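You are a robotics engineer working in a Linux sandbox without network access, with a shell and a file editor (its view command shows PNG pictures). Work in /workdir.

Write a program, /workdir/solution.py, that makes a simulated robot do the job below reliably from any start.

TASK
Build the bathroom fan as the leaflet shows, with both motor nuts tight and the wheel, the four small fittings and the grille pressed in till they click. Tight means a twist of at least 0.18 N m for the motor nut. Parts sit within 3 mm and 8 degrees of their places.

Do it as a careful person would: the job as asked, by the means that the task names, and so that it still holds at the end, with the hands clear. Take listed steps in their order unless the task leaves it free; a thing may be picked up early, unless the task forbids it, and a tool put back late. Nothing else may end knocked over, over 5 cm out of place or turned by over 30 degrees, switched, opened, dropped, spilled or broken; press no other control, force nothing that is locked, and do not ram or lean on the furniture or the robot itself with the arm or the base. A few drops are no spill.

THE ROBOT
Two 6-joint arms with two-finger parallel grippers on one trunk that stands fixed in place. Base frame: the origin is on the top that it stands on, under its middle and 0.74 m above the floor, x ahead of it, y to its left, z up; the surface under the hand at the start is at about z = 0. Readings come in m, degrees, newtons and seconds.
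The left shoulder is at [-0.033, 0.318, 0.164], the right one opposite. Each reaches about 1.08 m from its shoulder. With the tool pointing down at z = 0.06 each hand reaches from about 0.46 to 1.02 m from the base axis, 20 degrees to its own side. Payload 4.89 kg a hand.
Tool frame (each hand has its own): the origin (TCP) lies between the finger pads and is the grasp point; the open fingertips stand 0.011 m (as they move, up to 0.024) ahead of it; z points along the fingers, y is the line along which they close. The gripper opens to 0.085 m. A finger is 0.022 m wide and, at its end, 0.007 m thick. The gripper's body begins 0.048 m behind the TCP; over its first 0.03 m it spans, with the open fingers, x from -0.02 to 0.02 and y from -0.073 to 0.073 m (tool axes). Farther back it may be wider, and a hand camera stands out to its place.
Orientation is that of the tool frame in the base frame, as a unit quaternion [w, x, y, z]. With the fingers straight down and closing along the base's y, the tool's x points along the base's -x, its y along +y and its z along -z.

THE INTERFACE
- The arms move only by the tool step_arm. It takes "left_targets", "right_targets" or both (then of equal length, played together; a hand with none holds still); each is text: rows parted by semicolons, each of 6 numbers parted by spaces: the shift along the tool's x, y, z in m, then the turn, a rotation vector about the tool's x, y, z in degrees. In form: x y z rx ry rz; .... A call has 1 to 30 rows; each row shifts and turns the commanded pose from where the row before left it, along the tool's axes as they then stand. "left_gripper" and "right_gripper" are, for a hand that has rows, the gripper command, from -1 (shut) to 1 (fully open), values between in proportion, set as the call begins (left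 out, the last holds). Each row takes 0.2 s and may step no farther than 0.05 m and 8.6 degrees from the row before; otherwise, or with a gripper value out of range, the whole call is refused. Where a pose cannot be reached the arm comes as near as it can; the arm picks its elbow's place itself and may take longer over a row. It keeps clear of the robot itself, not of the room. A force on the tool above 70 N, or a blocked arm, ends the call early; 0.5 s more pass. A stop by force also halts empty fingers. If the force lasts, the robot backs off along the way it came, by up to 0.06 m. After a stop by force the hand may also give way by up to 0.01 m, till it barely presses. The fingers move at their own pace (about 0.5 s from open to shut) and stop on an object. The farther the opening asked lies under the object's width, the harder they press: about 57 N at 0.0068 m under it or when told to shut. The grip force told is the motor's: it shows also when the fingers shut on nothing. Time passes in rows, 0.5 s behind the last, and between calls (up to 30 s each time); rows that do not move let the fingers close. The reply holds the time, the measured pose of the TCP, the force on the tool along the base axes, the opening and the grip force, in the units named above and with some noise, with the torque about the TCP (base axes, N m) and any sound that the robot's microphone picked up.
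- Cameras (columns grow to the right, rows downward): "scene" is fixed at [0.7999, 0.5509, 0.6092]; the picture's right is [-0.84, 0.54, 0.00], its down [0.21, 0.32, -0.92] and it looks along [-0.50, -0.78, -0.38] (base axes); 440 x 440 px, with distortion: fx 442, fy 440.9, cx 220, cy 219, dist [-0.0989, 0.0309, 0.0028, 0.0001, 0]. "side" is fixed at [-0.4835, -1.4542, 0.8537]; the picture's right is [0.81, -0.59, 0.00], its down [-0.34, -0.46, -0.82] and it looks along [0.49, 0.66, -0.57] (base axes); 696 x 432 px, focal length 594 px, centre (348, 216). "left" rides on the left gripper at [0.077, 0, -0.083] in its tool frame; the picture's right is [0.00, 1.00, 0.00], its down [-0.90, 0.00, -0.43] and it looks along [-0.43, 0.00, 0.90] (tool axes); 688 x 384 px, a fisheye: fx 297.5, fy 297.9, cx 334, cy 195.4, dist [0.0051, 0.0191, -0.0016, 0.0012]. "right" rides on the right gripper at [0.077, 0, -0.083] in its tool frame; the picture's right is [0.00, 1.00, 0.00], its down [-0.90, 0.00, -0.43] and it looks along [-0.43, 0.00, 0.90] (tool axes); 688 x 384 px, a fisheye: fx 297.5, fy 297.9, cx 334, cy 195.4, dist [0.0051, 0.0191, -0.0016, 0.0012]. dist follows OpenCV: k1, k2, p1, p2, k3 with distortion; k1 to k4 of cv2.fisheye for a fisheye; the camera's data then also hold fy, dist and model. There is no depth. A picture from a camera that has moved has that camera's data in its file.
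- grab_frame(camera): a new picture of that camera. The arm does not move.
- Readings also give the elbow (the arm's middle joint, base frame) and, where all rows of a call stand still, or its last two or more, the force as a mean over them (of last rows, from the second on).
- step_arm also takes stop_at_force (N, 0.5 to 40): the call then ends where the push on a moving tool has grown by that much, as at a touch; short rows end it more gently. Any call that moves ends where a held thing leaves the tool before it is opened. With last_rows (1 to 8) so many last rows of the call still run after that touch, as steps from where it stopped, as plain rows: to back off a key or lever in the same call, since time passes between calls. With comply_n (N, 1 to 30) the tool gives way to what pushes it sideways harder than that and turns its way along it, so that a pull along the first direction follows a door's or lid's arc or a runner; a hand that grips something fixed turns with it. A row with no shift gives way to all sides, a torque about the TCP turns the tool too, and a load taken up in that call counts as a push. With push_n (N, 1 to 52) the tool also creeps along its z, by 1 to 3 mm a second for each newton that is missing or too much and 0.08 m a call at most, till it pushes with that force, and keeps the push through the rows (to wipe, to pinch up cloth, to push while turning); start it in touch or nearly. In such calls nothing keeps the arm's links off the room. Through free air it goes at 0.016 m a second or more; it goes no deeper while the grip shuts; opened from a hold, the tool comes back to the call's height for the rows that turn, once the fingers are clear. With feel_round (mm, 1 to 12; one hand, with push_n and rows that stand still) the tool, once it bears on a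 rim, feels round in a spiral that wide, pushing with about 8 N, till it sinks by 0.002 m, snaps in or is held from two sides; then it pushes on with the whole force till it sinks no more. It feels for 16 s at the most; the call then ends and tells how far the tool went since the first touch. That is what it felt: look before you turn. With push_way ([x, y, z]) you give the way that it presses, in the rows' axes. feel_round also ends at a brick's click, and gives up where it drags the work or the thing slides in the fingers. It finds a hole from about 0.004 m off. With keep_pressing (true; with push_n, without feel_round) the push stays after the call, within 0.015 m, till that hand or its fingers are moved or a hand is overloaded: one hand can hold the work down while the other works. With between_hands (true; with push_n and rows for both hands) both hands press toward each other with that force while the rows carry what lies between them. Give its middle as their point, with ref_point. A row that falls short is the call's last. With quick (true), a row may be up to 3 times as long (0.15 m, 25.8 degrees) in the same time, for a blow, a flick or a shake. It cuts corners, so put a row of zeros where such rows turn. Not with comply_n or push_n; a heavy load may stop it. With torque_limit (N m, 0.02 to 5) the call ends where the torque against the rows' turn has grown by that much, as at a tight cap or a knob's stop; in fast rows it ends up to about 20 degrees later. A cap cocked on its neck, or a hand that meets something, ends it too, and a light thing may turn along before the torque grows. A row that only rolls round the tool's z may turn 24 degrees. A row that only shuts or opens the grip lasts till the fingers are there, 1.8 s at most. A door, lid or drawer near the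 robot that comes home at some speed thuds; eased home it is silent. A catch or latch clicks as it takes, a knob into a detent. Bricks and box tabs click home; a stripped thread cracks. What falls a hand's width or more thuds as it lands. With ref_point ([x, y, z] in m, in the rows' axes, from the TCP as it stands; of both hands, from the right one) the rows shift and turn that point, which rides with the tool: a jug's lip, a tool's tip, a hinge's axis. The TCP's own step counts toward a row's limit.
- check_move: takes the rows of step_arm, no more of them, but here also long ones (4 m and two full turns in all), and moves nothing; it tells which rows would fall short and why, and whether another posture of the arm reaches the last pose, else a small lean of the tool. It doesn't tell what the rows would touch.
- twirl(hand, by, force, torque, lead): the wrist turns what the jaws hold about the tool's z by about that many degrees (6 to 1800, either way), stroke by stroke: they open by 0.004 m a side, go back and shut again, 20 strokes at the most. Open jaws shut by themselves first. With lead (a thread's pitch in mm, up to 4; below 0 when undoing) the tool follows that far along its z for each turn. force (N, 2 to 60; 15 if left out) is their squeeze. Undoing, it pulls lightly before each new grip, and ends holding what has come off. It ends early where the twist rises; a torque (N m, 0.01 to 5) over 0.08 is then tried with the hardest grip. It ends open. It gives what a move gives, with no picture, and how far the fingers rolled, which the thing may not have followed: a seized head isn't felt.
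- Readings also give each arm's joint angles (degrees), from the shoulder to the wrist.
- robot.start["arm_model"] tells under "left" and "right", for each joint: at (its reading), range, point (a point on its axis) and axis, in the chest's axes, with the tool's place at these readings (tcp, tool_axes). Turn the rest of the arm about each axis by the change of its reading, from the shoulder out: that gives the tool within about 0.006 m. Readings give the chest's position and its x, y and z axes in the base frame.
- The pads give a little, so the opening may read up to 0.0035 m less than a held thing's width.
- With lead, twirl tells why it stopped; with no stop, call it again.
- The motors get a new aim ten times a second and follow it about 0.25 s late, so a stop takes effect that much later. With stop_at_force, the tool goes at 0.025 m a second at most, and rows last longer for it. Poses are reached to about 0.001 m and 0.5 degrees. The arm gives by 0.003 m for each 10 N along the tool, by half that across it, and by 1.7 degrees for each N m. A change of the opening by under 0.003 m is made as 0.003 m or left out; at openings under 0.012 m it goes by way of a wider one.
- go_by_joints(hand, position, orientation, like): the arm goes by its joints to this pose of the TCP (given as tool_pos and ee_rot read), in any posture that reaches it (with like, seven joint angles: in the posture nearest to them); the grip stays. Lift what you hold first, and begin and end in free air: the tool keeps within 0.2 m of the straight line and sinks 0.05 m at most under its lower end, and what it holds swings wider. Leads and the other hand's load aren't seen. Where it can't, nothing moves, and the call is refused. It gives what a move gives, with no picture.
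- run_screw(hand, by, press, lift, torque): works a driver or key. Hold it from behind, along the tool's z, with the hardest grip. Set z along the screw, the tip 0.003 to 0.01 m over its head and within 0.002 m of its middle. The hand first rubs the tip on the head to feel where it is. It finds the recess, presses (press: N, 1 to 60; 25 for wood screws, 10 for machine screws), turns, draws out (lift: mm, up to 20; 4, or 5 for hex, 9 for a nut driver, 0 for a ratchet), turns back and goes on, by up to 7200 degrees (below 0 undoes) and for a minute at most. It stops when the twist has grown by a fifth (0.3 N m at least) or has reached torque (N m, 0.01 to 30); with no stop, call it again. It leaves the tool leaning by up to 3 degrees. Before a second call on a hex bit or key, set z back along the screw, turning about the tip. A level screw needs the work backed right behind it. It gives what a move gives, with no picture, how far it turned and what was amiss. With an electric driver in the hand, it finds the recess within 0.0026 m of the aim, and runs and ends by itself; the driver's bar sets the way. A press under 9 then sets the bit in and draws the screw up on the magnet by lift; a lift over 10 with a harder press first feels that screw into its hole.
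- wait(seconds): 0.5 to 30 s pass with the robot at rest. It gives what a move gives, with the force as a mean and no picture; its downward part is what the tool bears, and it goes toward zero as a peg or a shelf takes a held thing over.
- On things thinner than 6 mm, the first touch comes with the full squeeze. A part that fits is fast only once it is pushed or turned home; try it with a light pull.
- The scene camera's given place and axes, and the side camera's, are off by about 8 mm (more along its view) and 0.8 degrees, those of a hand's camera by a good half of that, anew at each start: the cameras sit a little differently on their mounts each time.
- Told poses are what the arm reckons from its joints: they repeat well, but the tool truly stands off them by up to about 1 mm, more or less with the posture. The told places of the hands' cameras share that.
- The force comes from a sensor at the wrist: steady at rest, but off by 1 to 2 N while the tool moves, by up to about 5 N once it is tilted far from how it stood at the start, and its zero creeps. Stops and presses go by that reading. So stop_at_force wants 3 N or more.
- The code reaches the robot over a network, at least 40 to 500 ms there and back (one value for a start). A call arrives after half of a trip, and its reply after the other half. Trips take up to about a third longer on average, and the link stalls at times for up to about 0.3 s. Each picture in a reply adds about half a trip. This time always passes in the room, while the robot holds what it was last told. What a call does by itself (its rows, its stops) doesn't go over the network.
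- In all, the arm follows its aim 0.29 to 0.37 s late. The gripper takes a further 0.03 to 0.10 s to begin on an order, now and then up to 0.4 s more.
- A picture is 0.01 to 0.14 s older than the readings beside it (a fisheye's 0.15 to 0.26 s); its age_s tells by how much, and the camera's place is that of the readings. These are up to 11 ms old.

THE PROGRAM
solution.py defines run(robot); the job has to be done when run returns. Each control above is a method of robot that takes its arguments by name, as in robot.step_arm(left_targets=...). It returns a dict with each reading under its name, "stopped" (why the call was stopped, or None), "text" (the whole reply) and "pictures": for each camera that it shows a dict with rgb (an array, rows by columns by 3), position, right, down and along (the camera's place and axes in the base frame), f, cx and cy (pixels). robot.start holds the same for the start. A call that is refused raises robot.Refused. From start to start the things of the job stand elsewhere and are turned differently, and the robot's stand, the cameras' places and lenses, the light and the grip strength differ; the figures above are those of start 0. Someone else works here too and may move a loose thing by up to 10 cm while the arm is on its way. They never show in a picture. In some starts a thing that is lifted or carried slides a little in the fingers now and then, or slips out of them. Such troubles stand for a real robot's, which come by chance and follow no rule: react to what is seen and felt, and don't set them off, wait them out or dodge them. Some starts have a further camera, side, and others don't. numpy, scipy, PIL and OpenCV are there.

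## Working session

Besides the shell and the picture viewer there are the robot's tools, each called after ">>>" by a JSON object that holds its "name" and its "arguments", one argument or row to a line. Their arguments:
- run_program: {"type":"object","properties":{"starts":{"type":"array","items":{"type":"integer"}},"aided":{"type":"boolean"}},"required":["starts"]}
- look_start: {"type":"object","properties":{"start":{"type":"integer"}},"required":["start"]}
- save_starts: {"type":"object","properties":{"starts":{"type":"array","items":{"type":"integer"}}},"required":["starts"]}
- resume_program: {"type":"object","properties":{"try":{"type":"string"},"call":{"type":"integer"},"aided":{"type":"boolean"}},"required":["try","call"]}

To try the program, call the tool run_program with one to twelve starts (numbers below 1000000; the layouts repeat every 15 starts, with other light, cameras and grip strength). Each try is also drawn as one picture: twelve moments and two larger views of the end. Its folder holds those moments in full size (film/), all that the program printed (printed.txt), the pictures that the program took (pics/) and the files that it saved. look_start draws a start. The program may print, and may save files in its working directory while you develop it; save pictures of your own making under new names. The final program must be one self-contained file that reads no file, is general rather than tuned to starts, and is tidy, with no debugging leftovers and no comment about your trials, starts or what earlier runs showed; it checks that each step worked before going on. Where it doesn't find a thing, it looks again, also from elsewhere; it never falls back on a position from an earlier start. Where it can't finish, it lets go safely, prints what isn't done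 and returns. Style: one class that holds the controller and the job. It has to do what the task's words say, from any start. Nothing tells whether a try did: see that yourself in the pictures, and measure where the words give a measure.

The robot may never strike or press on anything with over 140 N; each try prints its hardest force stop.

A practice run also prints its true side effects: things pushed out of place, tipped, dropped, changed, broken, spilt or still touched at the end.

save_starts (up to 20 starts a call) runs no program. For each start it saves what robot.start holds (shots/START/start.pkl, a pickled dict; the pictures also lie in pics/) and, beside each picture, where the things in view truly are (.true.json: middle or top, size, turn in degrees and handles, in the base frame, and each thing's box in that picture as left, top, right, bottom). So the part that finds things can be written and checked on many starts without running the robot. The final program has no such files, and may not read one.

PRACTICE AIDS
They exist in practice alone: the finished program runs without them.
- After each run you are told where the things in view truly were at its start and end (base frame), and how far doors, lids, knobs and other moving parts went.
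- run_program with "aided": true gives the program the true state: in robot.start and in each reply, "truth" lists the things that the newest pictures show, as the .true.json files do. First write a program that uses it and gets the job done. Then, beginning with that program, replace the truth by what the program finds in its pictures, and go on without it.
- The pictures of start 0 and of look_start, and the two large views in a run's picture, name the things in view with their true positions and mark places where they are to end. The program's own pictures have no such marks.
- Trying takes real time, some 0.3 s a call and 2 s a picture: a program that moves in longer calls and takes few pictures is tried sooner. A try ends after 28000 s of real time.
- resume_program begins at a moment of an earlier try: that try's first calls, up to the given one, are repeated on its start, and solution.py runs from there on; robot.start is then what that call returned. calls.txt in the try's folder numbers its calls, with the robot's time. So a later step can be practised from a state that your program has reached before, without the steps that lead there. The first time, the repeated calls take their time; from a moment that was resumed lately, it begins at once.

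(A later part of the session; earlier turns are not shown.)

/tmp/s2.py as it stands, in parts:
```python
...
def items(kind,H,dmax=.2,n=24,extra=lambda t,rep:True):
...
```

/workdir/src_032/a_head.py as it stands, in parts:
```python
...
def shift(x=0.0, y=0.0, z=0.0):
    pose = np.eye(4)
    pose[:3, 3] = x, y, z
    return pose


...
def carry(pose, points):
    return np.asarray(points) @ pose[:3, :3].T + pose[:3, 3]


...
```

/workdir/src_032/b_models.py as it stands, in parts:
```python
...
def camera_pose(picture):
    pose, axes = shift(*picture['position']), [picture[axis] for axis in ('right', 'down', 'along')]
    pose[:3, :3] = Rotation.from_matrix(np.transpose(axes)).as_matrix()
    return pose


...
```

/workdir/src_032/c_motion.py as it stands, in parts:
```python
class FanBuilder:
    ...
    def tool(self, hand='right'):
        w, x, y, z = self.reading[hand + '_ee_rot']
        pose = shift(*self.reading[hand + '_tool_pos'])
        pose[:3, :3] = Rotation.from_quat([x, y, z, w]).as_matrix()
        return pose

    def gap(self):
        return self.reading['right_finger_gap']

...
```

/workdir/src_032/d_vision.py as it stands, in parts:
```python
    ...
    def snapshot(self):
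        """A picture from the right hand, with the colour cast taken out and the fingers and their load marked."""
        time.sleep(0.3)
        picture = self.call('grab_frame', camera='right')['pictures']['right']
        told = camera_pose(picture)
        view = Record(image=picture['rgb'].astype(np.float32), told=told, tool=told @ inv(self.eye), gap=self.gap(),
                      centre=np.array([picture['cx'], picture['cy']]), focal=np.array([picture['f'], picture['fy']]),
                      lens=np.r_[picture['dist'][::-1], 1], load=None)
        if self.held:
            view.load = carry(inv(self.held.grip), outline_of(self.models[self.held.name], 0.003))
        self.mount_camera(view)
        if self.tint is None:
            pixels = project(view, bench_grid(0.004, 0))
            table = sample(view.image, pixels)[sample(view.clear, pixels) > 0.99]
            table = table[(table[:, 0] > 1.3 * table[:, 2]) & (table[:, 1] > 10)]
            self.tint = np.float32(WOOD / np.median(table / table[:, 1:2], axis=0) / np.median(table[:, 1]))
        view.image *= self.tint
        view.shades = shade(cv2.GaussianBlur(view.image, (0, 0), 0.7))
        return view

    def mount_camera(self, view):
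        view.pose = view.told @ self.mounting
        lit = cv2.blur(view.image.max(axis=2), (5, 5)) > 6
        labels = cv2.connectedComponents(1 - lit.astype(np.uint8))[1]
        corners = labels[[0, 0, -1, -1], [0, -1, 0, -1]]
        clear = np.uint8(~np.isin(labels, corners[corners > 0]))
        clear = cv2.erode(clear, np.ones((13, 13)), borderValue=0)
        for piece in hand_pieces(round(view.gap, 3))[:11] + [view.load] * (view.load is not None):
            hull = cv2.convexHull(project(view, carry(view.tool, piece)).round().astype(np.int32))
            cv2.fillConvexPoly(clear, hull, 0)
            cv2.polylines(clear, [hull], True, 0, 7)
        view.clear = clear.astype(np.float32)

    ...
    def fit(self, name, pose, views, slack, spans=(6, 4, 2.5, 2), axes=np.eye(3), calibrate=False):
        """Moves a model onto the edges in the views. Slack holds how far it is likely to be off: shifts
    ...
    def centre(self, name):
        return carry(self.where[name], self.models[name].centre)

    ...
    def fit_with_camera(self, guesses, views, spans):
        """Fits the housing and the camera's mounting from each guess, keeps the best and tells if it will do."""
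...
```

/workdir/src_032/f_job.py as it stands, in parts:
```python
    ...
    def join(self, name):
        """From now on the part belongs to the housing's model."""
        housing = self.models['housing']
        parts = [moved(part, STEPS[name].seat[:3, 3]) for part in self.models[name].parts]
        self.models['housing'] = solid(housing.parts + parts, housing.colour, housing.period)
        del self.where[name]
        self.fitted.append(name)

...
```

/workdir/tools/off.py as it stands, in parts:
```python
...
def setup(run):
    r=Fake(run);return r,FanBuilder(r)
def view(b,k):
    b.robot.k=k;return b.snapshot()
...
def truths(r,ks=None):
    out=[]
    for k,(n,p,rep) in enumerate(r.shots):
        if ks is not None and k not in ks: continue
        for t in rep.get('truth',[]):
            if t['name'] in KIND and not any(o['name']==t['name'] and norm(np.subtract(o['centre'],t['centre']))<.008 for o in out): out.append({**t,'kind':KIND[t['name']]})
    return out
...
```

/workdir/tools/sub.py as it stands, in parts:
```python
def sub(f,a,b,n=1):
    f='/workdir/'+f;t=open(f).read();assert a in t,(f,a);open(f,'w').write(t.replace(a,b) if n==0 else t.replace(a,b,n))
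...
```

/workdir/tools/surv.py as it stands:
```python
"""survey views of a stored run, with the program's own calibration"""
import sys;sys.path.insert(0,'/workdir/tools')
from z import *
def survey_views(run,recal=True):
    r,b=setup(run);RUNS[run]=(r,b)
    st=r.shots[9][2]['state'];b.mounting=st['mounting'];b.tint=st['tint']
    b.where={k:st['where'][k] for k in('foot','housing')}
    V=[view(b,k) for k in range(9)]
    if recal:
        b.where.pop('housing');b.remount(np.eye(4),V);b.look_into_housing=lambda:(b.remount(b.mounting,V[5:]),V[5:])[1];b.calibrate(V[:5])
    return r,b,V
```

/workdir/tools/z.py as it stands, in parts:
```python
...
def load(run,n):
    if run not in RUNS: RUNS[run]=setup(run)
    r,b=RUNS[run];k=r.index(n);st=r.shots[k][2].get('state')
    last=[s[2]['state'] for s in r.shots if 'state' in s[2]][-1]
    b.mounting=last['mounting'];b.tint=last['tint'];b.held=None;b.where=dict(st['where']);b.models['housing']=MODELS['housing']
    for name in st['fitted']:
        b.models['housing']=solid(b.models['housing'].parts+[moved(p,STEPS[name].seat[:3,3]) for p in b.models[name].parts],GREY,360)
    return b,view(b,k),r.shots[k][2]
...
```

```bash
cd /workdir && cat tools/off.py; cat tools/t_survey.py; grep -n "eye\|camera_pose\|position" tools/mock.py tools/replay.py; grep -n "self.eye\|CAMERA_SLACK" src/*.py; nproc
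```

```text
"""offline harness: replays stored pictures through the program's vision"""
import sys,glob,pickle,time,numpy as np,cv2
import os
os.system("rm -f /workdir/view/a.png")
src=''.join(open(f).read() for f in sorted(glob.glob('/workdir/'+os.environ.get('SRC','src')+'/*.py')))
exec(compile(src,'sol','exec'),globals())
time=Record(sleep=lambda s:0,time=time.time)
def f3(v,k=1000,n=1): return '['+' '.join('%.*f'%(n,x*k) for x in np.ravel(v))+']'
class Fake:
    def __init__(s,run):
        s.shots=[x for x in pickle.load(open(glob.glob(f'/workdir/runs/{run}/shots.pkl')[0] if glob.glob(f'/workdir/runs/{run}/shots.pkl') else glob.glob(f'/workdir/runs/{run}*/shots.pkl')[0],'rb'))]
        s.start={**s.shots[0][2],'pictures':{'right':s.shots[0][1]}}; s.k=0
    def grab_frame(s,camera):
        n,p,r=s.shots[s.k]; return {**r,'pictures':{'right':p}}
    def index(s,n): return [x[0] for x in s.shots].index(str(n))
FanBuilder.trace=lambda *a:0
def setup(run):
    r=Fake(run);return r,FanBuilder(r)
def view(b,k):
    b.robot.k=k;return b.snapshot()
KIND={'fan housing':'housing','motor mount':'mount','fan motor':'motor','duct collar':'collar','motor nut':'nut','motor capacitor':'capacitor','blower wheel':'wheel','fan grille':'grille','fan receptacle':'receptacle','cable gland':'gland','humidity sensor':'sensor','fan parts board':'board','fan grille board':'board'}
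def truths(r,ks=None):
    out=[]
    for k,(n,p,rep) in enumerate(r.shots):
        if ks is not None and k not in ks: continue
        for t in rep.get('truth',[]):
            if t['name'] in KIND and not any(o['name']==t['name'] and norm(np.subtract(o['centre'],t['centre']))<.008 for o in out): out.append({**t,'kind':KIND[t['name']]})
    return out
def tpose(t):
    m=MODELS[t['kind']];return shift(*t['centre'])@turn(z=t['yaw'])@shift(*-m.centre)
def overlay(b,v,names=None,z=2,mask=True):
    im=cv2.resize(np.clip(255*(v.image/255)**.8,0,255).astype(np.uint8),None,fx=z,fy=z,interpolation=cv2.INTER_CUBIC)
    if mask: im[cv2.morphologyEx(cv2.resize(v.clear,None,fx=z,fy=z,interpolation=0),cv2.MORPH_GRADIENT,np.ones((2,2)))>0]=(0,255,255)
    for n in names or b.where:
        e=expected_edges(v,b.models[n],b.where[n],b.scene(n))
        if len(e.points)==0: continue
        o,w=match_edges(v,e,2)
        for u,oo,ww in zip(e.pixels,o,w): cv2.circle(im,tuple((((u+.5)*z-.5)*8).round().astype(int).tolist()),8,(0,255,0) if abs(oo)<1.1 and ww>.15 else (255,0,255),-1,cv2.LINE_AA,3)
    return im
def show(im,n='a'): cv2.imwrite(f'/workdir/view/{n}.png',np.ascontiguousarray(im[:,:,::-1]))
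"""regression of take_stock on stored surveys: python3 tools/t_survey.py RUN..."""
import sys;sys.path.insert(0,'/workdir/tools')
from surv import *
for run in sys.argv[1:]:
    r,b,V=survey_views(run);t0=time.time();T=truths(r,range(9));M={}
    of=b.find
    def find(name,views,points=None,**k):
        M[name]=of(name,views,points,**k);return M[name]
    b.find=find;b.follow_up=lambda n,p:print("  follow up",n,[f3(x) for x in p]);b.take_stock(V);s=''
    for n in (*BOARDS,*STEPS):
        if n not in b.where: s+=f' [{n} MISSING {M[n]:.2f}]';continue
        c=b.centre(n);tt=[t for t in T if t['kind']==kind_of(n)]
        if not tt: s+=f' [{n} no truth]';continue
        t=min(tt,key=lambda t:norm(c-t['centre']));e=norm(c-t['centre'])*1000
        bad=e>4 or abs(tilt_of(b.where[n])-t.get('tilt',0))>8
        s+=f' [{n} {M[n]:.2f} e{e:.0f} tilt{tilt_of(b.where[n]):.0f}/{t.get("tilt",0):.0f}]' if bad else f' {n[:3]}{M[n]:.2f}'
    print(run,'%.0fs'%(time.time()-t0),s,flush=True)
tools/mock.py:11:        s.pic=s.start['pictures']['right'];C=shift(*s.pic['position']);C[:3,:3]=np.transpose([s.pic[a] for a in('right','down','along')]);s.cam=inv(s.T)@C
tools/mock.py:93:        C=s.T@s.cam;p=dict(s.pic,position=C[:3,3].tolist(),right=C[:3,0].tolist(),down=C[:3,1].tolist(),along=C[:3,2].tolist())
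tools/replay.py:1:"""replay of a clean run's pictures: b=replayer(RUN); b.v(n) = view of picture n; surveyed(RUN) = state after the survey (cached)"""
tools/replay.py:15:    b=FanBuilder(Rb(run));b.eye[:3,3]=(.0769,0,-.082)
tools/replay.py:21:def surveyed(run,fresh=False):
tools/replay.py:30:        b.where[k]=np.eye(4);b.join(k)
src/b_models.py:137:CAMERA_SLACK = (6, 6, 6, 1, 1, 1)
src/c_motion.py:10:        self.eye = inv(self.aim) @ camera_pose(robot.start['pictures']['right'])
src/d_vision.py:9:        view = Record(image=picture['rgb'].astype(np.float32), told=told, tool=told @ inv(self.eye), gap=self.gap(),
src/d_vision.py:51:        scale, total = units * np.r_[slack, CAMERA_SLACK if calibrate else np.zeros(6)], np.zeros(12)
src/d_vision.py:257:            hidden = 1 - in_sight(past, (tool @ self.eye)[:3, 3], patch).mean()
2
```

```bash
cd /workdir && cat tools/surv.py; sed -n 75,110p tools/mock.py; sed -n 78,140p src/b_models.py
```

```text
"""survey views of a stored run, with the program's own calibration"""
import sys;sys.path.insert(0,'/workdir/tools')
from z import *
def survey_views(run,recal=True):
    r,b=setup(run);RUNS[run]=(r,b)
    st=r.shots[9][2]['state'];b.mounting=st['mounting'];b.tint=st['tint']
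    b.where={k:st['where'][k] for k in('foot','housing')}
    V=[view(b,k) for k in range(9)]
    if recal:
        b.where.pop('housing');b.remount(np.eye(4),V);b.look_into_housing=lambda:(b.remount(b.mounting,V[5:]),V[5:])[1];b.calibrate(V[:5])
    return r,b,V
                if t is s.H or t.seat: t.P=M@t.P
        if s.held and s.held.kind in SLIP and norm((s.T-s.H.P)[:2,3])<.3 and s.T[2,3]>.12:
            t=s.held;k=SLIP.pop(t.kind);print('MOCK slip',t.kind,t.P[:3,3].round(3));t.P=t.P@shift(*t.m.centre)@t.m.rests[k]@shift(*-t.m.centre);s.drop();s.g=s.cmd;return s.reply('a held thing left the tool')
        if s.held and s.held.kind=='nut' and not any(R[0][:5]) and R[0][5]>0:
            j=s.seat_of(s.held,s.held.P,.003);room=(s.held.P[2,3]-j.seat[2,3])*360000;a=sum(r[5] for r in R);b=min(a,max(room,0)) if torque_limit else a
            s.T=raised(s.T@turn(z=b),-b/360000);s.held.P=s.T@s.held.rel;s.tz=max(0,b-room)*.012;return s.reply('torque' if b<a else None)
        for r in R:
            assert norm(r[:3])<=.05 and norm(r[3:])<=(8.6 if any(r[:5]) else 24),r
            n=int(norm(r[:3])/.0005)+1 if stop_at_force else 1;T0=s.T
            for i in range(1,n+1):
                T=T0@shift(*np.multiply(r[:3],i/n))@turn(*np.multiply(r[3:],i/n))
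                if stop_at_force and s.blocked(T,unit(T[:3,3]-T0[:3,3])): return s.reply('the force on the tool changed by as much as was asked')
                s.T=T
                if s.held: s.held.P=T@s.held.rel
            if s.trouble and s.held and s.rng.random()<.008:
                t=s.held;print('MOCK slip',t.kind,t.P[:3,3].round(3));t.P=shift(*s.rng.normal(0,.01,2))@t.P@shift(*t.m.centre)@t.m.rests[s.rng.integers(len(t.m.rests))]@shift(*-t.m.centre);s.drop();s.g=s.cmd;return s.reply('a held thing left the tool')
        return s.reply()
    def grab_frame(s,camera):
        C=s.T@s.cam;p=dict(s.pic,position=C[:3,3].tolist(),right=C[:3,0].tolist(),down=C[:3,1].tolist(),along=C[:3,2].tolist())
        v=Record(pose=C@shift(.002,-.003,.002)@turn(.3,-.4,.2),centre=np.array([p['cx'],p['cy']]),focal=np.array([p['f'],p['fy']]),lens=np.r_[p['dist'][::-1],1])
        r=render([(t.m,t.P) for t in s.things],v.pose[:3,3],sight(v,np.mgrid[0:384,0:688][::-1].reshape(2,-1).T))
        p['rgb']=np.clip(cv2.GaussianBlur((r.colour*r.light[:,None]).reshape(384,688,3),(0,0),.8)+s.rng.normal(0,2,(384,688,3)),0,255).astype(np.uint8)
        return {'pictures':{'right':p},'text':'','stopped':None,'truth':[dict(name=t.name,centre=carry(t.P,t.m.centre).round(4).tolist(),yaw=round(bearing(t.P[:3,0])),tilt=round(tilt_of(t.P))) for t in s.things]}
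n=int(sys.argv[1]);os.makedirs(f'/workdir/runs/mock{n}',exist_ok=True);os.chdir(f'/workdir/runs/mock{n}')
run(Mock(n,int(sys.argv[2]) if len(sys.argv)>2 else 0))
        BRASS, 0, [ON_HEAD, ON_SIDE]),
    'wheel': solid(
        [tube(0, 0, 50.4, 0, 2.5, WHITE), tube(0, 0, 49.4, 2.5, 21, STEEL, bore=42.3),
         tube(0, 0, 50.4, 21, 22, WHITE, bore=46), tube(0, 0, 9, 2.5, 26, WHITE), tube(0, 0, 3, 25, 26.05, SLATE)],
        WHITE),
    'gland': solid([tube(0, 0, 11.6, 7.3, 28, ORANGE, bore=5.7), tube(0, 0, 7.5, 0, 7.3, ORANGE)],
                   ORANGE, 0, [ON_HEAD, ON_SIDE]),
    'receptacle': solid(
        [box(-12, 12, -9.8, 9.8, 0, 30, WHITE)]
        + [box(x - 0.75, x + 0.75, -4, 4, 29, 30.05, BLACK) for x in (-5.8, 5.8)],
        WHITE, 180, [ON_HEAD, ON_SIDE, ON_FRONT]),
    'sensor': solid(
        [box(-18, 18, -10, 10, 1.7, 28, BLUE), box(-16, 16, -8, 8, 0, 1.7, BLUE), tube(0, 0, 5.6, 28, 32, WHITE)]
        + [box(x - 0.5, x + 0.5, -6, 6, 27, 28.05, BLACK) for x in (-15.5, -12.7, -9.9, 9.9, 12.7, 15.5)],
        BLUE, 180, [ON_HEAD, ON_SIDE, ON_FRONT]),
    'capacitor': solid([tube(0, 0, 12.6, 0, 35.6, YELLOW), tube(0, 0, 9, 35.6, 37, BLACK)],
                       YELLOW, 0, [ON_HEAD, ON_SIDE]),
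    'collar': solid(
        [box(-21, -17, -42, 42, 0, 75.5, SLATE), tube(0, 37.5, 34, -17, 21, SLATE, bore=30.6, axis=0),
         box(-17, 19, -11, 11, 0, 4.5, SLATE), box(-5, 19, -4, 4, 70, 89, SLATE),
         tube(0, 37.5, 30.6, -21.1, -16.9, GREY, axis=0)], SLATE, 360, [ON_FRONT, ON_BACK, (90, 12), (-90, 12)]),
    'grille': solid(
        [box(-111, 111, -106, 106, 7.5, 14, WHITE), box(-97, 97, -92, 92, 0, 7.5, WHITE),
         tube(0, 0, 20, 14, 32.7, WHITE), tube(0, 0, 12, 32, 33, STEEL)]
        + [box(-90, 90, 73.3 * s, 76.7 * s, 13, 14.05, SLATE) for s in (-1, 1)],
        WHITE, 180),
}

STEPS = {
    'mount 1': step((-62, 0, 20), 45, 40, (0, 0, 7), 5, [22], 12, 10),
    'mount 2': step((62, 0, 20), 45, 40, (0, 0, 7), 5, [22], 12, 10),
    'motor': step((0, 0, 8), 21, 16, (0, 0, 23), 11, [52, 0], 40, 26),
    'nut 1': step((-62, 0, 34.5), 45, 42.5, (0, 0, 9.5), 6.5, [25.8], 15, 10),
    'nut 2': step((62, 0, 34.5), 45, 42.5, (0, 0, 9.5), 6.5, [25.8], 15, 10),
    'wheel': step((0, 0, 54), 72, 66, (0, 0, 17), 10, [18], 25.5, 8, clicks=True),
    'gland': step((60, -70, 40), 49, 46.5, (0, 0, 19), 7, [23.6], 28, 10, clicks=True),
    'receptacle': step((-60, -70, 40), 49, 46.5, (0, 0, 19), 7, [20, 24], 30, 8, clicks=True),
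    'sensor': step((60, 70, 40), 49, 46.5, (0, 0, 19), 7, [20, 36], 28, 17, clicks=True),
    'capacitor': step((-60, 70, 40), 49, 47, (0, 0, 22), 8, [25], 37, 8, clicks=True),
    'collar': step((122.3, 0, 3), 60, 10, (7.5, 0, 81), 8, [8, 0], 89.3, 0),
    'grille': step((0, 0, 75), 82, 79, (0, 0, 24), 8, [40], 32.7, 26, clicks=True),
}
# Further grips for a big part that has fallen over: the handle, the axis to close along, the bite and the width.
SPARE_GRIPS = {'collar': [((2, 0, 37.5), 'y', 3, 68), ((0, 0, 37.5), 'x', -20, 42), ((6, 0, 85), 'y', 2, 8),
                          ((-19, 0, 37.75), 'z', 9, 75.5)],
               'motor': [((0, 0, 36), 'x', 0, 56), ((0, 0, 10), 'x', 0, 56)]}
CLOSING = {'x': turn(z=90), 'y': turn(), 'z': turn(x=90)}
BIG_PARTS = ('motor', 'wheel', 'collar', 'grille')
BOARDS = ('board 1', 'board 2')

UP = np.array([0.0, 0.0, 1.0])
WIDEST = 0.085
GIVE = 0.0003  # m that the arm yields to each newton
TIGHT = 0.22  # N m, with a margin over the 0.18 that a nut needs
WRIST_LENGTH, WRIST_OFFSET = 0.242, 0.134
PARKING = (0.38, 0.34, 0.33)
SAFE_HEIGHT, HOVER = 0.122, 0.05
SURVEY = ((0.30, -0.99, -90), (0.33, -0.83, -90), (0.33, -0.60, -30), (0.30, -0.37, 40), (0.28, -0.20, 90))
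SLANTING = (-10, 50, 35)  # leans at which the camera sees a thing's side as well as its top
CAMERA_SLACK = (6, 6, 6, 1, 1, 1)
BENCH = Record(low=(-0.02, -1.1), high=(0.52, -0.02))  # where things are laid out
TABLE = Record(low=(-0.08, -1.14), high=(0.72, 0.0))  # where a dropped thing may end up
```

```bash
cd /workdir && export OMP_NUM_THREADS=1 && cat > /tmp/e3.py <<'EOF'
exec(open('/workdir/tools/off.py').read())
np.set_printoptions(precision=2,suppress=True,linewidth=200)
def T_of(rep,h='right'):
    w,x,y,z=rep[h+'_ee_rot'];T=shift(*rep[h+'_tool_pos']);T[:3,:3]=Rotation.from_quat([x,y,z,w]).as_matrix();return T
runs=[p.split('/')[-2] for p in sorted(glob.glob('/workdir/runs/031_start*/shots.pkl')+glob.glob('/workdir/runs/033_start*/shots.pkl'))][int(sys.argv[1])::2]
OUT={}
for run in runs:
    s=run
    for var,dz in (('now',None),('read',0),('read-1.2',-.0012)):
        r,b=setup(run);st=r.shots[9][2]['state'];b.eye=st['eye'];b.tint=st['tint'];b.where={'foot':st['where']['foot']}
        def vw(k):
            v=view(b,k)
            if dz is not None:
                T=T_of(r.shots[k][2]);v.told=shift(*(T-v.tool)[:3,3]+(0,0,dz))@v.told;v.tool=v.told@inv(b.eye);b.mount_camera(v)
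            return v
        V=[vw(k) for k in range(9)]
        H=st['where']['housing'];b.fit_with_camera([H,H],V,(14,10,7,5,4,3,2,2))
        f=b.fit('housing',b.where['housing'],V,(3,3,0,0,0,3),(2,))
        T=truths(r,range(9));t=[t for t in T if t['kind']=='housing'][0]
        # spread of the housing's place between the single close views
        single=[carry(b.fit('housing',b.where['housing'],[v],(3,3,0,0,0,3),(4,2.5,2)).pose,[0,0,0])[:2]-b.where['housing'][:2,3] for v in V[5:]]
        e=(b.centre('housing')-t['centre'])[:2]*1000
        OUT.setdefault(var,[]).append([f.share,norm(e),np.sqrt(np.mean(np.square(single)))*1000])
        s+=f' | {var} {f.share:.3f} e{e} sp{OUT[var][-1][2]:.2f} mz{b.mounting[2,3]*1000:.1f}'
    print(s,flush=True)
for k,v in OUT.items(): print(k,np.mean(v,axis=0).round(3).tolist())
EOF
(python3 /tmp/e3.py 0 > /tmp/e3a.txt 2>&1 &  python3 /tmp/e3.py 1 > /tmp/e3b.txt 2>&1; wait); cat /tmp/e3a.txt /tmp/e3b.txt
```

```text
031_start48 | now 0.844 e[0.93 0.84] sp0.12 mz-1.3 | read 0.839 e[-0.01  0.35] sp0.14 mz-1.4 | read-1.2 0.838 e[-0.01  0.34] sp0.16 mz-2.5
031_start63 | now 0.860 e[ 0.91 -0.31] sp0.21 mz-7.4 | read 0.868 e[ 0.07 -0.2 ] sp0.16 mz-7.7 | read-1.2 0.869 e[ 0.09 -0.19] sp0.21 mz-8.9
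031_start78 | now 0.832 e[-0.62  1.02] sp0.26 mz-1.0 | read 0.835 e[0.08 0.4 ] sp0.12 mz-0.3 | read-1.2 0.841 e[0.07 0.41] sp0.18 mz-1.4
031_start87 | now 0.850 e[-0.36  0.57] sp0.14 mz-7.5 | read 0.855 e[0.03 0.05] sp0.06 mz-7.1 | read-1.2 0.852 e[0.03 0.06] sp0.11 mz-8.2
033_start100 | now 0.823 e[-0.25 -0.23] sp0.17 mz-15.7 | read 0.821 e[-0.3   0.43] sp0.18 mz-15.7 | read-1.2 0.823 e[-0.29  0.43] sp0.19 mz-16.9
033_start45 | now 0.817 e[-0.29 -1.06] sp0.12 mz-7.8 | read 0.816 e[ 0.44 -0.67] sp0.08 mz-7.5 | read-1.2 0.811 e[ 0.44 -0.67] sp0.18 mz-8.7
033_start63 | now 0.866 e[ 0.95 -0.32] sp0.19 mz-7.5 | read 0.871 e[ 0.06 -0.14] sp0.12 mz-7.7 | read-1.2 0.870 e[ 0.08 -0.13] sp0.16 mz-8.9
033_start95 | now 0.870 e[ 0.81 -1.19] sp0.18 mz7.5 | read 0.872 e[ 1.21 -0.62] sp0.08 mz8.0 | read-1.2 0.870 e[ 1.19 -0.61] sp0.15 mz6.8
now [0.845, 0.995, 0.175]
read [0.847, 0.483, 0.118]
read-1.2 [0.847, 0.48, 0.168]
031_start57 | now 0.850 e[1.02 0.22] sp0.17 mz-6.3 | read 0.852 e[0.18 0.31] sp0.10 mz-6.9 | read-1.2 0.845 e[0.17 0.32] sp0.18 mz-8.0
031_start74 | now 0.854 e[ 0.89 -0.79] sp0.12 mz-1.1 | read 0.849 e[ 0.25 -0.78] sp0.10 mz-1.4 | read-1.2 0.848 e[ 0.24 -0.77] sp0.09 mz-2.6
031_start83 | now 0.844 e[-0.12 -0.1 ] sp0.17 mz-3.4 | read 0.848 e[-0.39  0.5 ] sp0.14 mz-3.1 | read-1.2 0.842 e[-0.37  0.47] sp0.23 mz-4.3
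031_start90 | now 0.870 e[-0.14 -1.04] sp0.15 mz1.1 | read 0.863 e[-0.41 -0.48] sp0.09 mz0.8 | read-1.2 0.863 e[-0.41 -0.49] sp0.14 mz-0.3
033_start102 | now 0.877 e[ 0.45 -0.88] sp0.11 mz1.6 | read 0.876 e[0.6  0.15] sp0.10 mz1.8 | read-1.2 0.862 e[0.59 0.15] sp0.18 mz0.7
033_start49 | now 0.869 e[0. 1.] sp0.17 mz8.7 | read 0.873 e[-0.34  0.46] sp0.07 mz8.9 | read-1.2 0.867 e[-0.35  0.47] sp0.18 mz7.7
033_start78 | now 0.841 e[-0.74  0.92] sp0.18 mz-0.9 | read 0.848 e[0.07 0.27] sp0.14 mz-0.3 | read-1.2 0.848 e[0.07 0.26] sp0.14 mz-1.5
033_start96 | now 0.877 e[0.62 0.1 ] sp0.22 mz-6.9 | read 0.886 e[ 0.09 -0.75] sp0.13 mz-7.0 | read-1.2 0.879 e[ 0.1  -0.75] sp0.24 mz-8.1
now [0.86, 0.904, 0.16]
read [0.862, 0.582, 0.109]
read-1.2 [0.857, 0.578, 0.173]
```

```bash
cd /workdir && cat > /tmp/e4.py <<'EOF'
import sys,pickle,glob
exec(''.join(open(f).read() for f in sorted(glob.glob('/workdir/src/*.py'))))
np.set_printoptions(precision=2,suppress=True,linewidth=200)
def T_of(rep,h='right'):
    w,x,y,z=rep[h+'_ee_rot'];T=shift(*rep[h+'_tool_pos']);T[:3,:3]=Rotation.from_quat([x,y,z,w]).as_matrix();return T
R=[]
for run in sorted(glob.glob('/workdir/runs/02[345]_start*/shots.pkl')+glob.glob('/workdir/runs/03[13]_start*/shots.pkl')):
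    shots=pickle.load(open(run,'rb'));A=[];B=[]
    if len(shots)<10: continue
    for n,pic,rep in shots:
        T=T_of(rep);C=camera_pose(pic);A.append(np.hstack([np.eye(3),C[:3,:3]]));B.append(C[:3,3]-T[:3,3])
    A=np.vstack(A);B=np.hstack(B);x=np.linalg.lstsq(A,B,rcond=None)[0];res=norm((B-A@x).reshape(-1,3),axis=1)*1000
    R+=[(e,run.split('/')[-2],s[0]) for e,s in zip(res,shots)]
R.sort(reverse=True);print(len(R),np.percentile([r[0] for r in R],[50,90,99,99.9]));print([(round(e,2),a,b) for e,a,b in R[:8]])
EOF
python3 /tmp/e4.py
```

```text
4341 [0.3  0.53 0.87 1.15]
[(np.float64(1.33), '023_start19', '4'), (np.float64(1.29), '025_start48', '283'), (np.float64(1.27), '025_start50', '350'), (np.float64(1.17), '024_start31', '358'), (np.float64(1.15), '023_start10', '77'), (np.float64(1.14), '031_start57', '274'), (np.float64(1.08), '023_start9', '158'), (np.float64(1.07), '024_start38', '19')]
```

```bash
cd /workdir && cat src/e_plan.py; cat tools/sub.py
```

```text
    # ---- planning

    def gaps(self, points, within, *without):
        """The least distances from the points to the table, to the bench's surroundings and to each near part."""
        _, y, z = points.T
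        gaps = [z.min(), np.minimum(np.maximum(*off_leaflet(points)), np.maximum(0.03 - y, z - 0.16)).min()]
        for model, pose in self.scene(*without):
            local = carry(inv(pose), points[z < carry(pose, model.corners)[:, 2].max() + within])
            local = local[(abs(local - model.centre) < model.size / 2 + within).all(axis=1)]
            if len(local):
                gaps += list(distances(model, local).min(axis=1))
        return np.array(gaps)

    def crowding(self, tool, opening, *without, way=UP):
        """What it costs that the hand comes near things on its way down to this pose."""
        cost, points = 0.0, carry(tool, hand_points(opening))
        for back in (0, 0.012, 0.03, 0.06):
            gaps = 1000 * self.gaps(points + way * back, 0.005, *without)
            if gaps.min() < 0.7:
                return np.inf
            cost = max(cost, (np.maximum(5 - gaps, 0) ** 2).sum() / 4 + 12 * max(0, 2.2 - gaps[1:].min()))
        return cost

    def strain(self, tool, opening):
        """What the arm's posture costs at this pose. Forearm and hand must keep off the shoulder and the trunk."""
        angles = self.posture(tool)
        if angles is None or self.posture(self.swung_out(tool)) is None:
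            return np.inf
        joints = self.forward(angles)[1]
        shoulder, hand = joints[1] - joints[0], carry(tool, hand_points(opening)[::20]) - joints[0]
        hand -= np.outer(np.clip(hand @ shoulder / (shoulder @ shoulder), 0, 1), shoulder)
        room = min(norm(np.maximum(joints[3] - joints[0], (-1, -1, 0))) - 0.153, norm(hand, axis=1).min() - 0.08)
        if room < 0 or self.gaps(joints[3:], 0.07).min() < 0.062:
            return np.inf
        return (angles[5] / 70) ** 2 + 300 * max(0, 0.02 - room, 0.13 - norm(joints[3:, :2], axis=1).min())

    def failures(self, tool):
        """How often something has gone wrong at about this pose, in the step at hand."""
        return sum(distance < 0.06 and angle < 25 for distance, angle in (apart(tool, other) for other in self.shunned))

    def effort(self, tool):
        """What it costs to lean the hand like this, to turn it there and to repeat what has gone wrong."""
        leaning = (180 - tilt_of(tool)) ** 2 / 300 + 30 * abs(tool[2, 1])
        return leaning + apart(self.aim, tool)[1] / 60 + 8 * self.failures(tool)

    def grips(self, name, purpose):
        """Yields the ways to hold a thing as it lies: the tool's pose on it, how far that is off its middle, its
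        width there and how it is to stand next. The purpose is to take it to its 'seat', to 'stand' it more
        upright, or to lay it 'aside' as it is."""
        model, job, pose = self.models[name], STEPS[name], self.where[name]
        sides = [(shift(*job.handle) @ turn(z=yaw), job.bite, width)
                 for yaw, width in zip(range(0, 360, 90 if model.period else 15), itertools.cycle(job.widths)) if width]
        if purpose != 'seat':
            sides += [(shift(*np.divide(handle, 1000)) @ CLOSING[axis] @ turn(z=spin), bite / 1000, width / 1000)
                      for handle, axis, bite, width in SPARE_GRIPS.get(name, ()) for spin in (0, 180)]
        if purpose == 'aside' and name not in BIG_PARTS:
            sides += [(shift(*model.centre) @ turn(x=angle), job.bite, model.size[2]) for angle in (-90, 90)]
        leans = range(-180, 180, 5) if purpose != 'seat' else [0] if kind_of(name) == 'nut' else range(-20, 25, 5)
        offsets = [0] if purpose == 'seat' or name in BIG_PARTS else [0, -0.0075, 0.0075]
        flat = turn(*turn_of(at_rest(model, pose, 0)))
        for (side, bite, width), lean, offset in itertools.product(sides, leans, offsets):
            grip = side @ turn(y=180 + lean) @ shift(x=offset, z=bite - fingertip(width))
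            halfway = turn(y=-90 * np.sign(lean)) @ turn(z=-bearing(side[:3, 0]))
            stand = flat if purpose == 'aside' else halfway if tilt_of(pose) > 112 else turn()
            if workable(pose @ grip) and workable(stand @ grip):
                for rest in (stand, pose):
                    lack = bottom(model, rest) + 0.002 - pad_corners(rest @ grip, width)[0, 2]
                    grip = shift(*(max(lack, 0) * rest[2, :3])) @ grip
                yield grip, abs(offset), width, stand

    def holds(self, name, purpose):
        """The grips with their costs, each also taken a little higher up and with the fingers less widely open."""
        model, pose, direct, holds = self.models[name], self.where[name], purpose == 'seat', []
        body = model if name in BIG_PARTS else solid(model.parts[:1], model.colour)
        widest = carry(pose, body.corners if model.period else body.corners * UP)
        lifts = np.arange(0, 0.01 if direct or name in BIG_PARTS else 0.02, 0.003)
        for grip, offset, width, stand in self.grips(name, purpose):
            slant = 180 - tilt_of(stand @ grip)
            cost = self.effort(pose @ grip) + 800 * offset + slant ** 2 / (10 if direct else 300)
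            for lift, room in itertools.product(lifts, (min(0.012, WIDEST - width), 0.006)):
                tool = raised(pose @ grip, lift)
                spare = fingertip(width) - carry(inv(tool), widest)[:, 2].min() - 0.003
                if spare > 0:
                    holds.append((cost + 1500 * lift + 4000 * max(0, 0.0025 - spare) + 300 * (0.012 - room), Record(
                        name=name, tool=tool, grip=inv(pose) @ tool, width=width, opening=width + room, spare=spare,
                        way=-tool[:3, 2] if self.polar(tool[:3, 3])[1] < 0.2 else UP,
                        origin=pose, stand=stand, direct=direct, tried=False, firm=kind_of(name) != 'mount')))
        return holds

    def seat_poses(self, name):
        return [(0, self.seat(name) @ turn(z=spin)) for spin in range(0, 360, self.models[name].period or 15)]

    def spare_spots(self, name, near):
        """Bare, level places with their costs, where a thing could be set down and taken up again."""
        grid, sky, need = bench_grid(0.004, 0), np.array([0.3, -0.6, 100]), self.models[name].radius + 0.008
        rays = unit(grid - sky).reshape(-1, 3)
        heights = sky[2] + rays[:, 2] * render(self.scene(name), sky, rays).depth
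        grid[..., 2] = np.maximum(heights, 0).reshape(grid.shape[:2])
        level = (grid[..., 2] < 0.007) & (cv2.morphologyEx(grid[..., 2], cv2.MORPH_GRADIENT, np.ones((3, 3))) < 0.002)
        room = 0.004 * cv2.distanceTransform(np.pad(level, 1).astype(np.uint8), cv2.DIST_L2, 5)[1:-1, 1:-1]
        past_housing = norm((grid + near)[..., :2] / 2 - self.where['housing'][:2, 3], axis=2) < 0.17
        distance = norm(grid - near, axis=2)
        handy = (abs(norm(grid[..., :2] - self.arm.foot, axis=2) - 0.45) < 0.17) & (abs(grid[..., 0] - 0.275) < 0.195)
        cost = 12 * distance + 100 * np.maximum(need + 0.04 - room, 0) + 5 * past_housing
        cost[(room < need) | (distance < 0.04) | (norm(grid, axis=2) < 0.22) | ~handy] = np.inf
        spots = []
        while len(spots) < 7 and cost.min() < np.inf:
            best = np.unravel_index(cost.argmin(), cost.shape)
            spots.append((cost[best], grid[best]))
            cost[norm(grid - grid[best], axis=2) < 0.06] = np.inf
        return spots

    def retaking(self, name, pose):
        """What it costs to take a thing from this pose: at a slant unless it is upright, and from its top end
        if it lies on its side."""
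        job, tilt = STEPS[name], tilt_of(pose)
        tool = hanging(carry(pose, job.handle), bearing(pose[:3, 2 * (45 < tilt < 135)]), 48 * (tilt > 45))
        tool = tool @ shift(z=job.bite - fingertip(job.widths[0]))
        lack = bottom(self.models[name], pose) + 0.004 - pad_corners(tool, job.widths[0])[0, 2]
        return min(self.hardship(raised(tool, max(lack, 0)), job.widths[0] + 0.012, name), 60)

    def spare_poses(self, hold, spots):
        """Poses on the spots, with their costs, that leave the fingertips clear of them. At the worst, a thing
        in the hand goes back to where it first stood, or to where it has just lain."""
        model, options = self.models[hold.name], []
        if self.held is hold and hold.name in self.homes and tilt_of(hold.stand) < 3:
            options.append((200, self.homes[hold.name]))
        if self.held is hold:
            options += [(300 + 20000 * lift, raised(hold.origin, lift)) for lift in (0, 0.003, 0.006)]
        stand = hold.stand @ shift(*-model.centre)
        height = -min(bottom(model, stand), pad_corners(stand @ hold.grip, hold.width)[0, 2] - 0.002)
        for cost, point in spots:
            poses = [shift(*point + height * UP) @ turn(z=yaw) @ stand for yaw in range(0, 360, 30)]
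            costs = [cost + self.retaking(hold.name, pose) for pose in poses]
            options += zip(costs if 45 < tilt_of(hold.stand) < 135 else itertools.repeat(min(costs)), poses)
        return options

    def hardship(self, tool, opening, *without, way=UP):
        cost = self.crowding(tool, opening, *without, way=way)
        return cost + (cost < np.inf and self.strain(tool, opening))

    def best_reach(self, options, opening, name, load=None):
        """The best of some (cost, tool pose) options at a part that the hand can come down to, or None."""
        options = [(cost + self.effort(tool) / 2, tool) for cost, tool in options]
        tools = itertools.islice(cheapest_first(options, lambda tool: self.hardship(tool, opening, name)), 12)
        return next((tool for tool in tools if self.in_reach(tool, load=load)), None)

    def placing(self, hold, poses):
        """The best of some (cost, pose) options to which a held part can be brought, or None."""
        tool = self.best_reach([(cost, pose @ hold.grip) for cost, pose in poses], hold.width + 0.008, hold.name, hold)
        return None if tool is None else tool @ inv(hold.grip)

    def pressing(self, name):
        """A tool pose with both fingertips on top of a part that is fully home."""
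        job, seat, options = STEPS[name], self.seat(name), []
        top = carry(seat, (*job.handle[:2], job.top))
        for yaw, lean in itertools.product(yaw_of(self.aim) + np.arange(0, 360, 15), range(0, 25, 5)):
            corners = pad_corners(hanging((0, 0, 0), yaw, lean), job.spread)
            tool = hanging(top - (corners[0] if lean else corners.mean(axis=0)), yaw, lean)
            breadth = 1 / (abs(tool[:3, 1] @ seat[:3, :3]) / self.models[name].size).max()
            options.append((lean + 3000 * max(0, job.spread + 0.012 - breadth), tool))
        tool = self.best_reach(options, job.spread, name)
        if tool is None:
            raise RuntimeError('there is no room to press it')
        return tool

    def plan(self, name):
        """A hold on a thing from which it can go to its seat, or failing that to a better place to take it from.
        Either end of a mount may be its top."""
        if kind_of(name) == 'mount' and tilt_of(self.where[name]) > 45:
            ends = self.where[name], turned_over(self.models[name], self.where[name])
            self.where[name] = min(ends, key=lambda pose: self.retaking(name, pose) + tilt_of(pose) / 3 + pose[0, 2])
        upright = bool(tilt_of(self.where[name]) < 3)
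        if upright:
            self.homes.setdefault(name, self.where[name])
        for purpose in ['seat'] * (upright or name in BIG_PARTS) + ['stand'] + ['aside'] * (not upright):
            spots, refused = purpose == 'seat' or self.spare_spots(name, self.centre(name)), []
            holds = self.holds(name, purpose)
            for hold in cheapest_first(holds, lambda one: self.hardship(one.tool, one.opening, way=one.way)):
                if len(refused) > 30:
                    break
                if all(apart(hold.tool, other)[1] > 3 for other in refused):
                    poses = self.seat_poses(name) if hold.direct else self.spare_poses(hold, spots)
                    if self.in_reach(hold.tool, hold.way, hold) and self.placing(hold, poses) is not None:
                        hold.hover = shift(*(HOVER * hold.way)) @ hold.tool
                        return hold
                    refused.append(hold.tool)
        raise RuntimeError('there is no room to take it')
def sub(f,a,b,n=1):
    f='/workdir/'+f;t=open(f).read();assert a in t,(f,a);open(f,'w').write(t.replace(a,b) if n==0 else t.replace(a,b,n))
def between(f,a,b,new):
    f='/workdir/'+f;t=open(f).read();i=t.index(a);j=t.index(b,i) if b else len(t);open(f,'w').write(t[:i]+new+t[j:])
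```

```bash
cd /workdir && export OMP_NUM_THREADS=1 && python3 - <<'EOF'
exec(open('/workdir/tools/sub.py').read())
sub('src/d_vision.py','''        """A picture from the right hand, with the colour cast taken out and the fingers and their load marked."""
''','''        """A picture from the right hand, with the colour cast taken out and the fingers and their load marked.
        The camera's place is reckoned from the tool's readings, since the hand is steered by those."""
''')
sub('src/d_vision.py','''        told = camera_pose(picture)
        view = Record(image=picture['rgb'].astype(np.float32), told=told, tool=told @ inv(self.eye), gap=self.gap(),
''','''        tool = camera_pose(picture) @ inv(self.eye)
        tool[:3, 3] = self.tool()[:3, 3]
        view = Record(image=picture['rgb'].astype(np.float32), tool=tool, gap=self.gap(),
''')
sub('src/d_vision.py','view.pose = view.told @ self.mounting','view.pose = view.tool @ self.eye @ self.mounting')
sub('tools/off.py','b.robot.k=k;return b.snapshot()','b.robot.k=k;b.reading.update(b.robot.shots[k][2]);return b.snapshot()')
EOF
grep -n "\.told" src/*.py tools/*.py dev/*.py | cut -c1-120; python3 build.py j && timeout 560 python3 tools/mock.py 3 2>&1 | tail -5; grep -c . runs/mock3/log.txt; grep "=====\|TROUBLE" runs/mock3/log.txt | tail -14
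```

```text
The fan is built.
676
===== mount 1 cpu 34
===== mount 2 cpu 42
===== motor cpu 45
===== nut 1 cpu 50
===== nut 2 cpu 69
===== wheel cpu 82
===== gland cpu 85
===== receptacle cpu 88
===== sensor cpu 91
===== capacitor cpu 101
===== collar cpu 109
===== grille cpu 111
```

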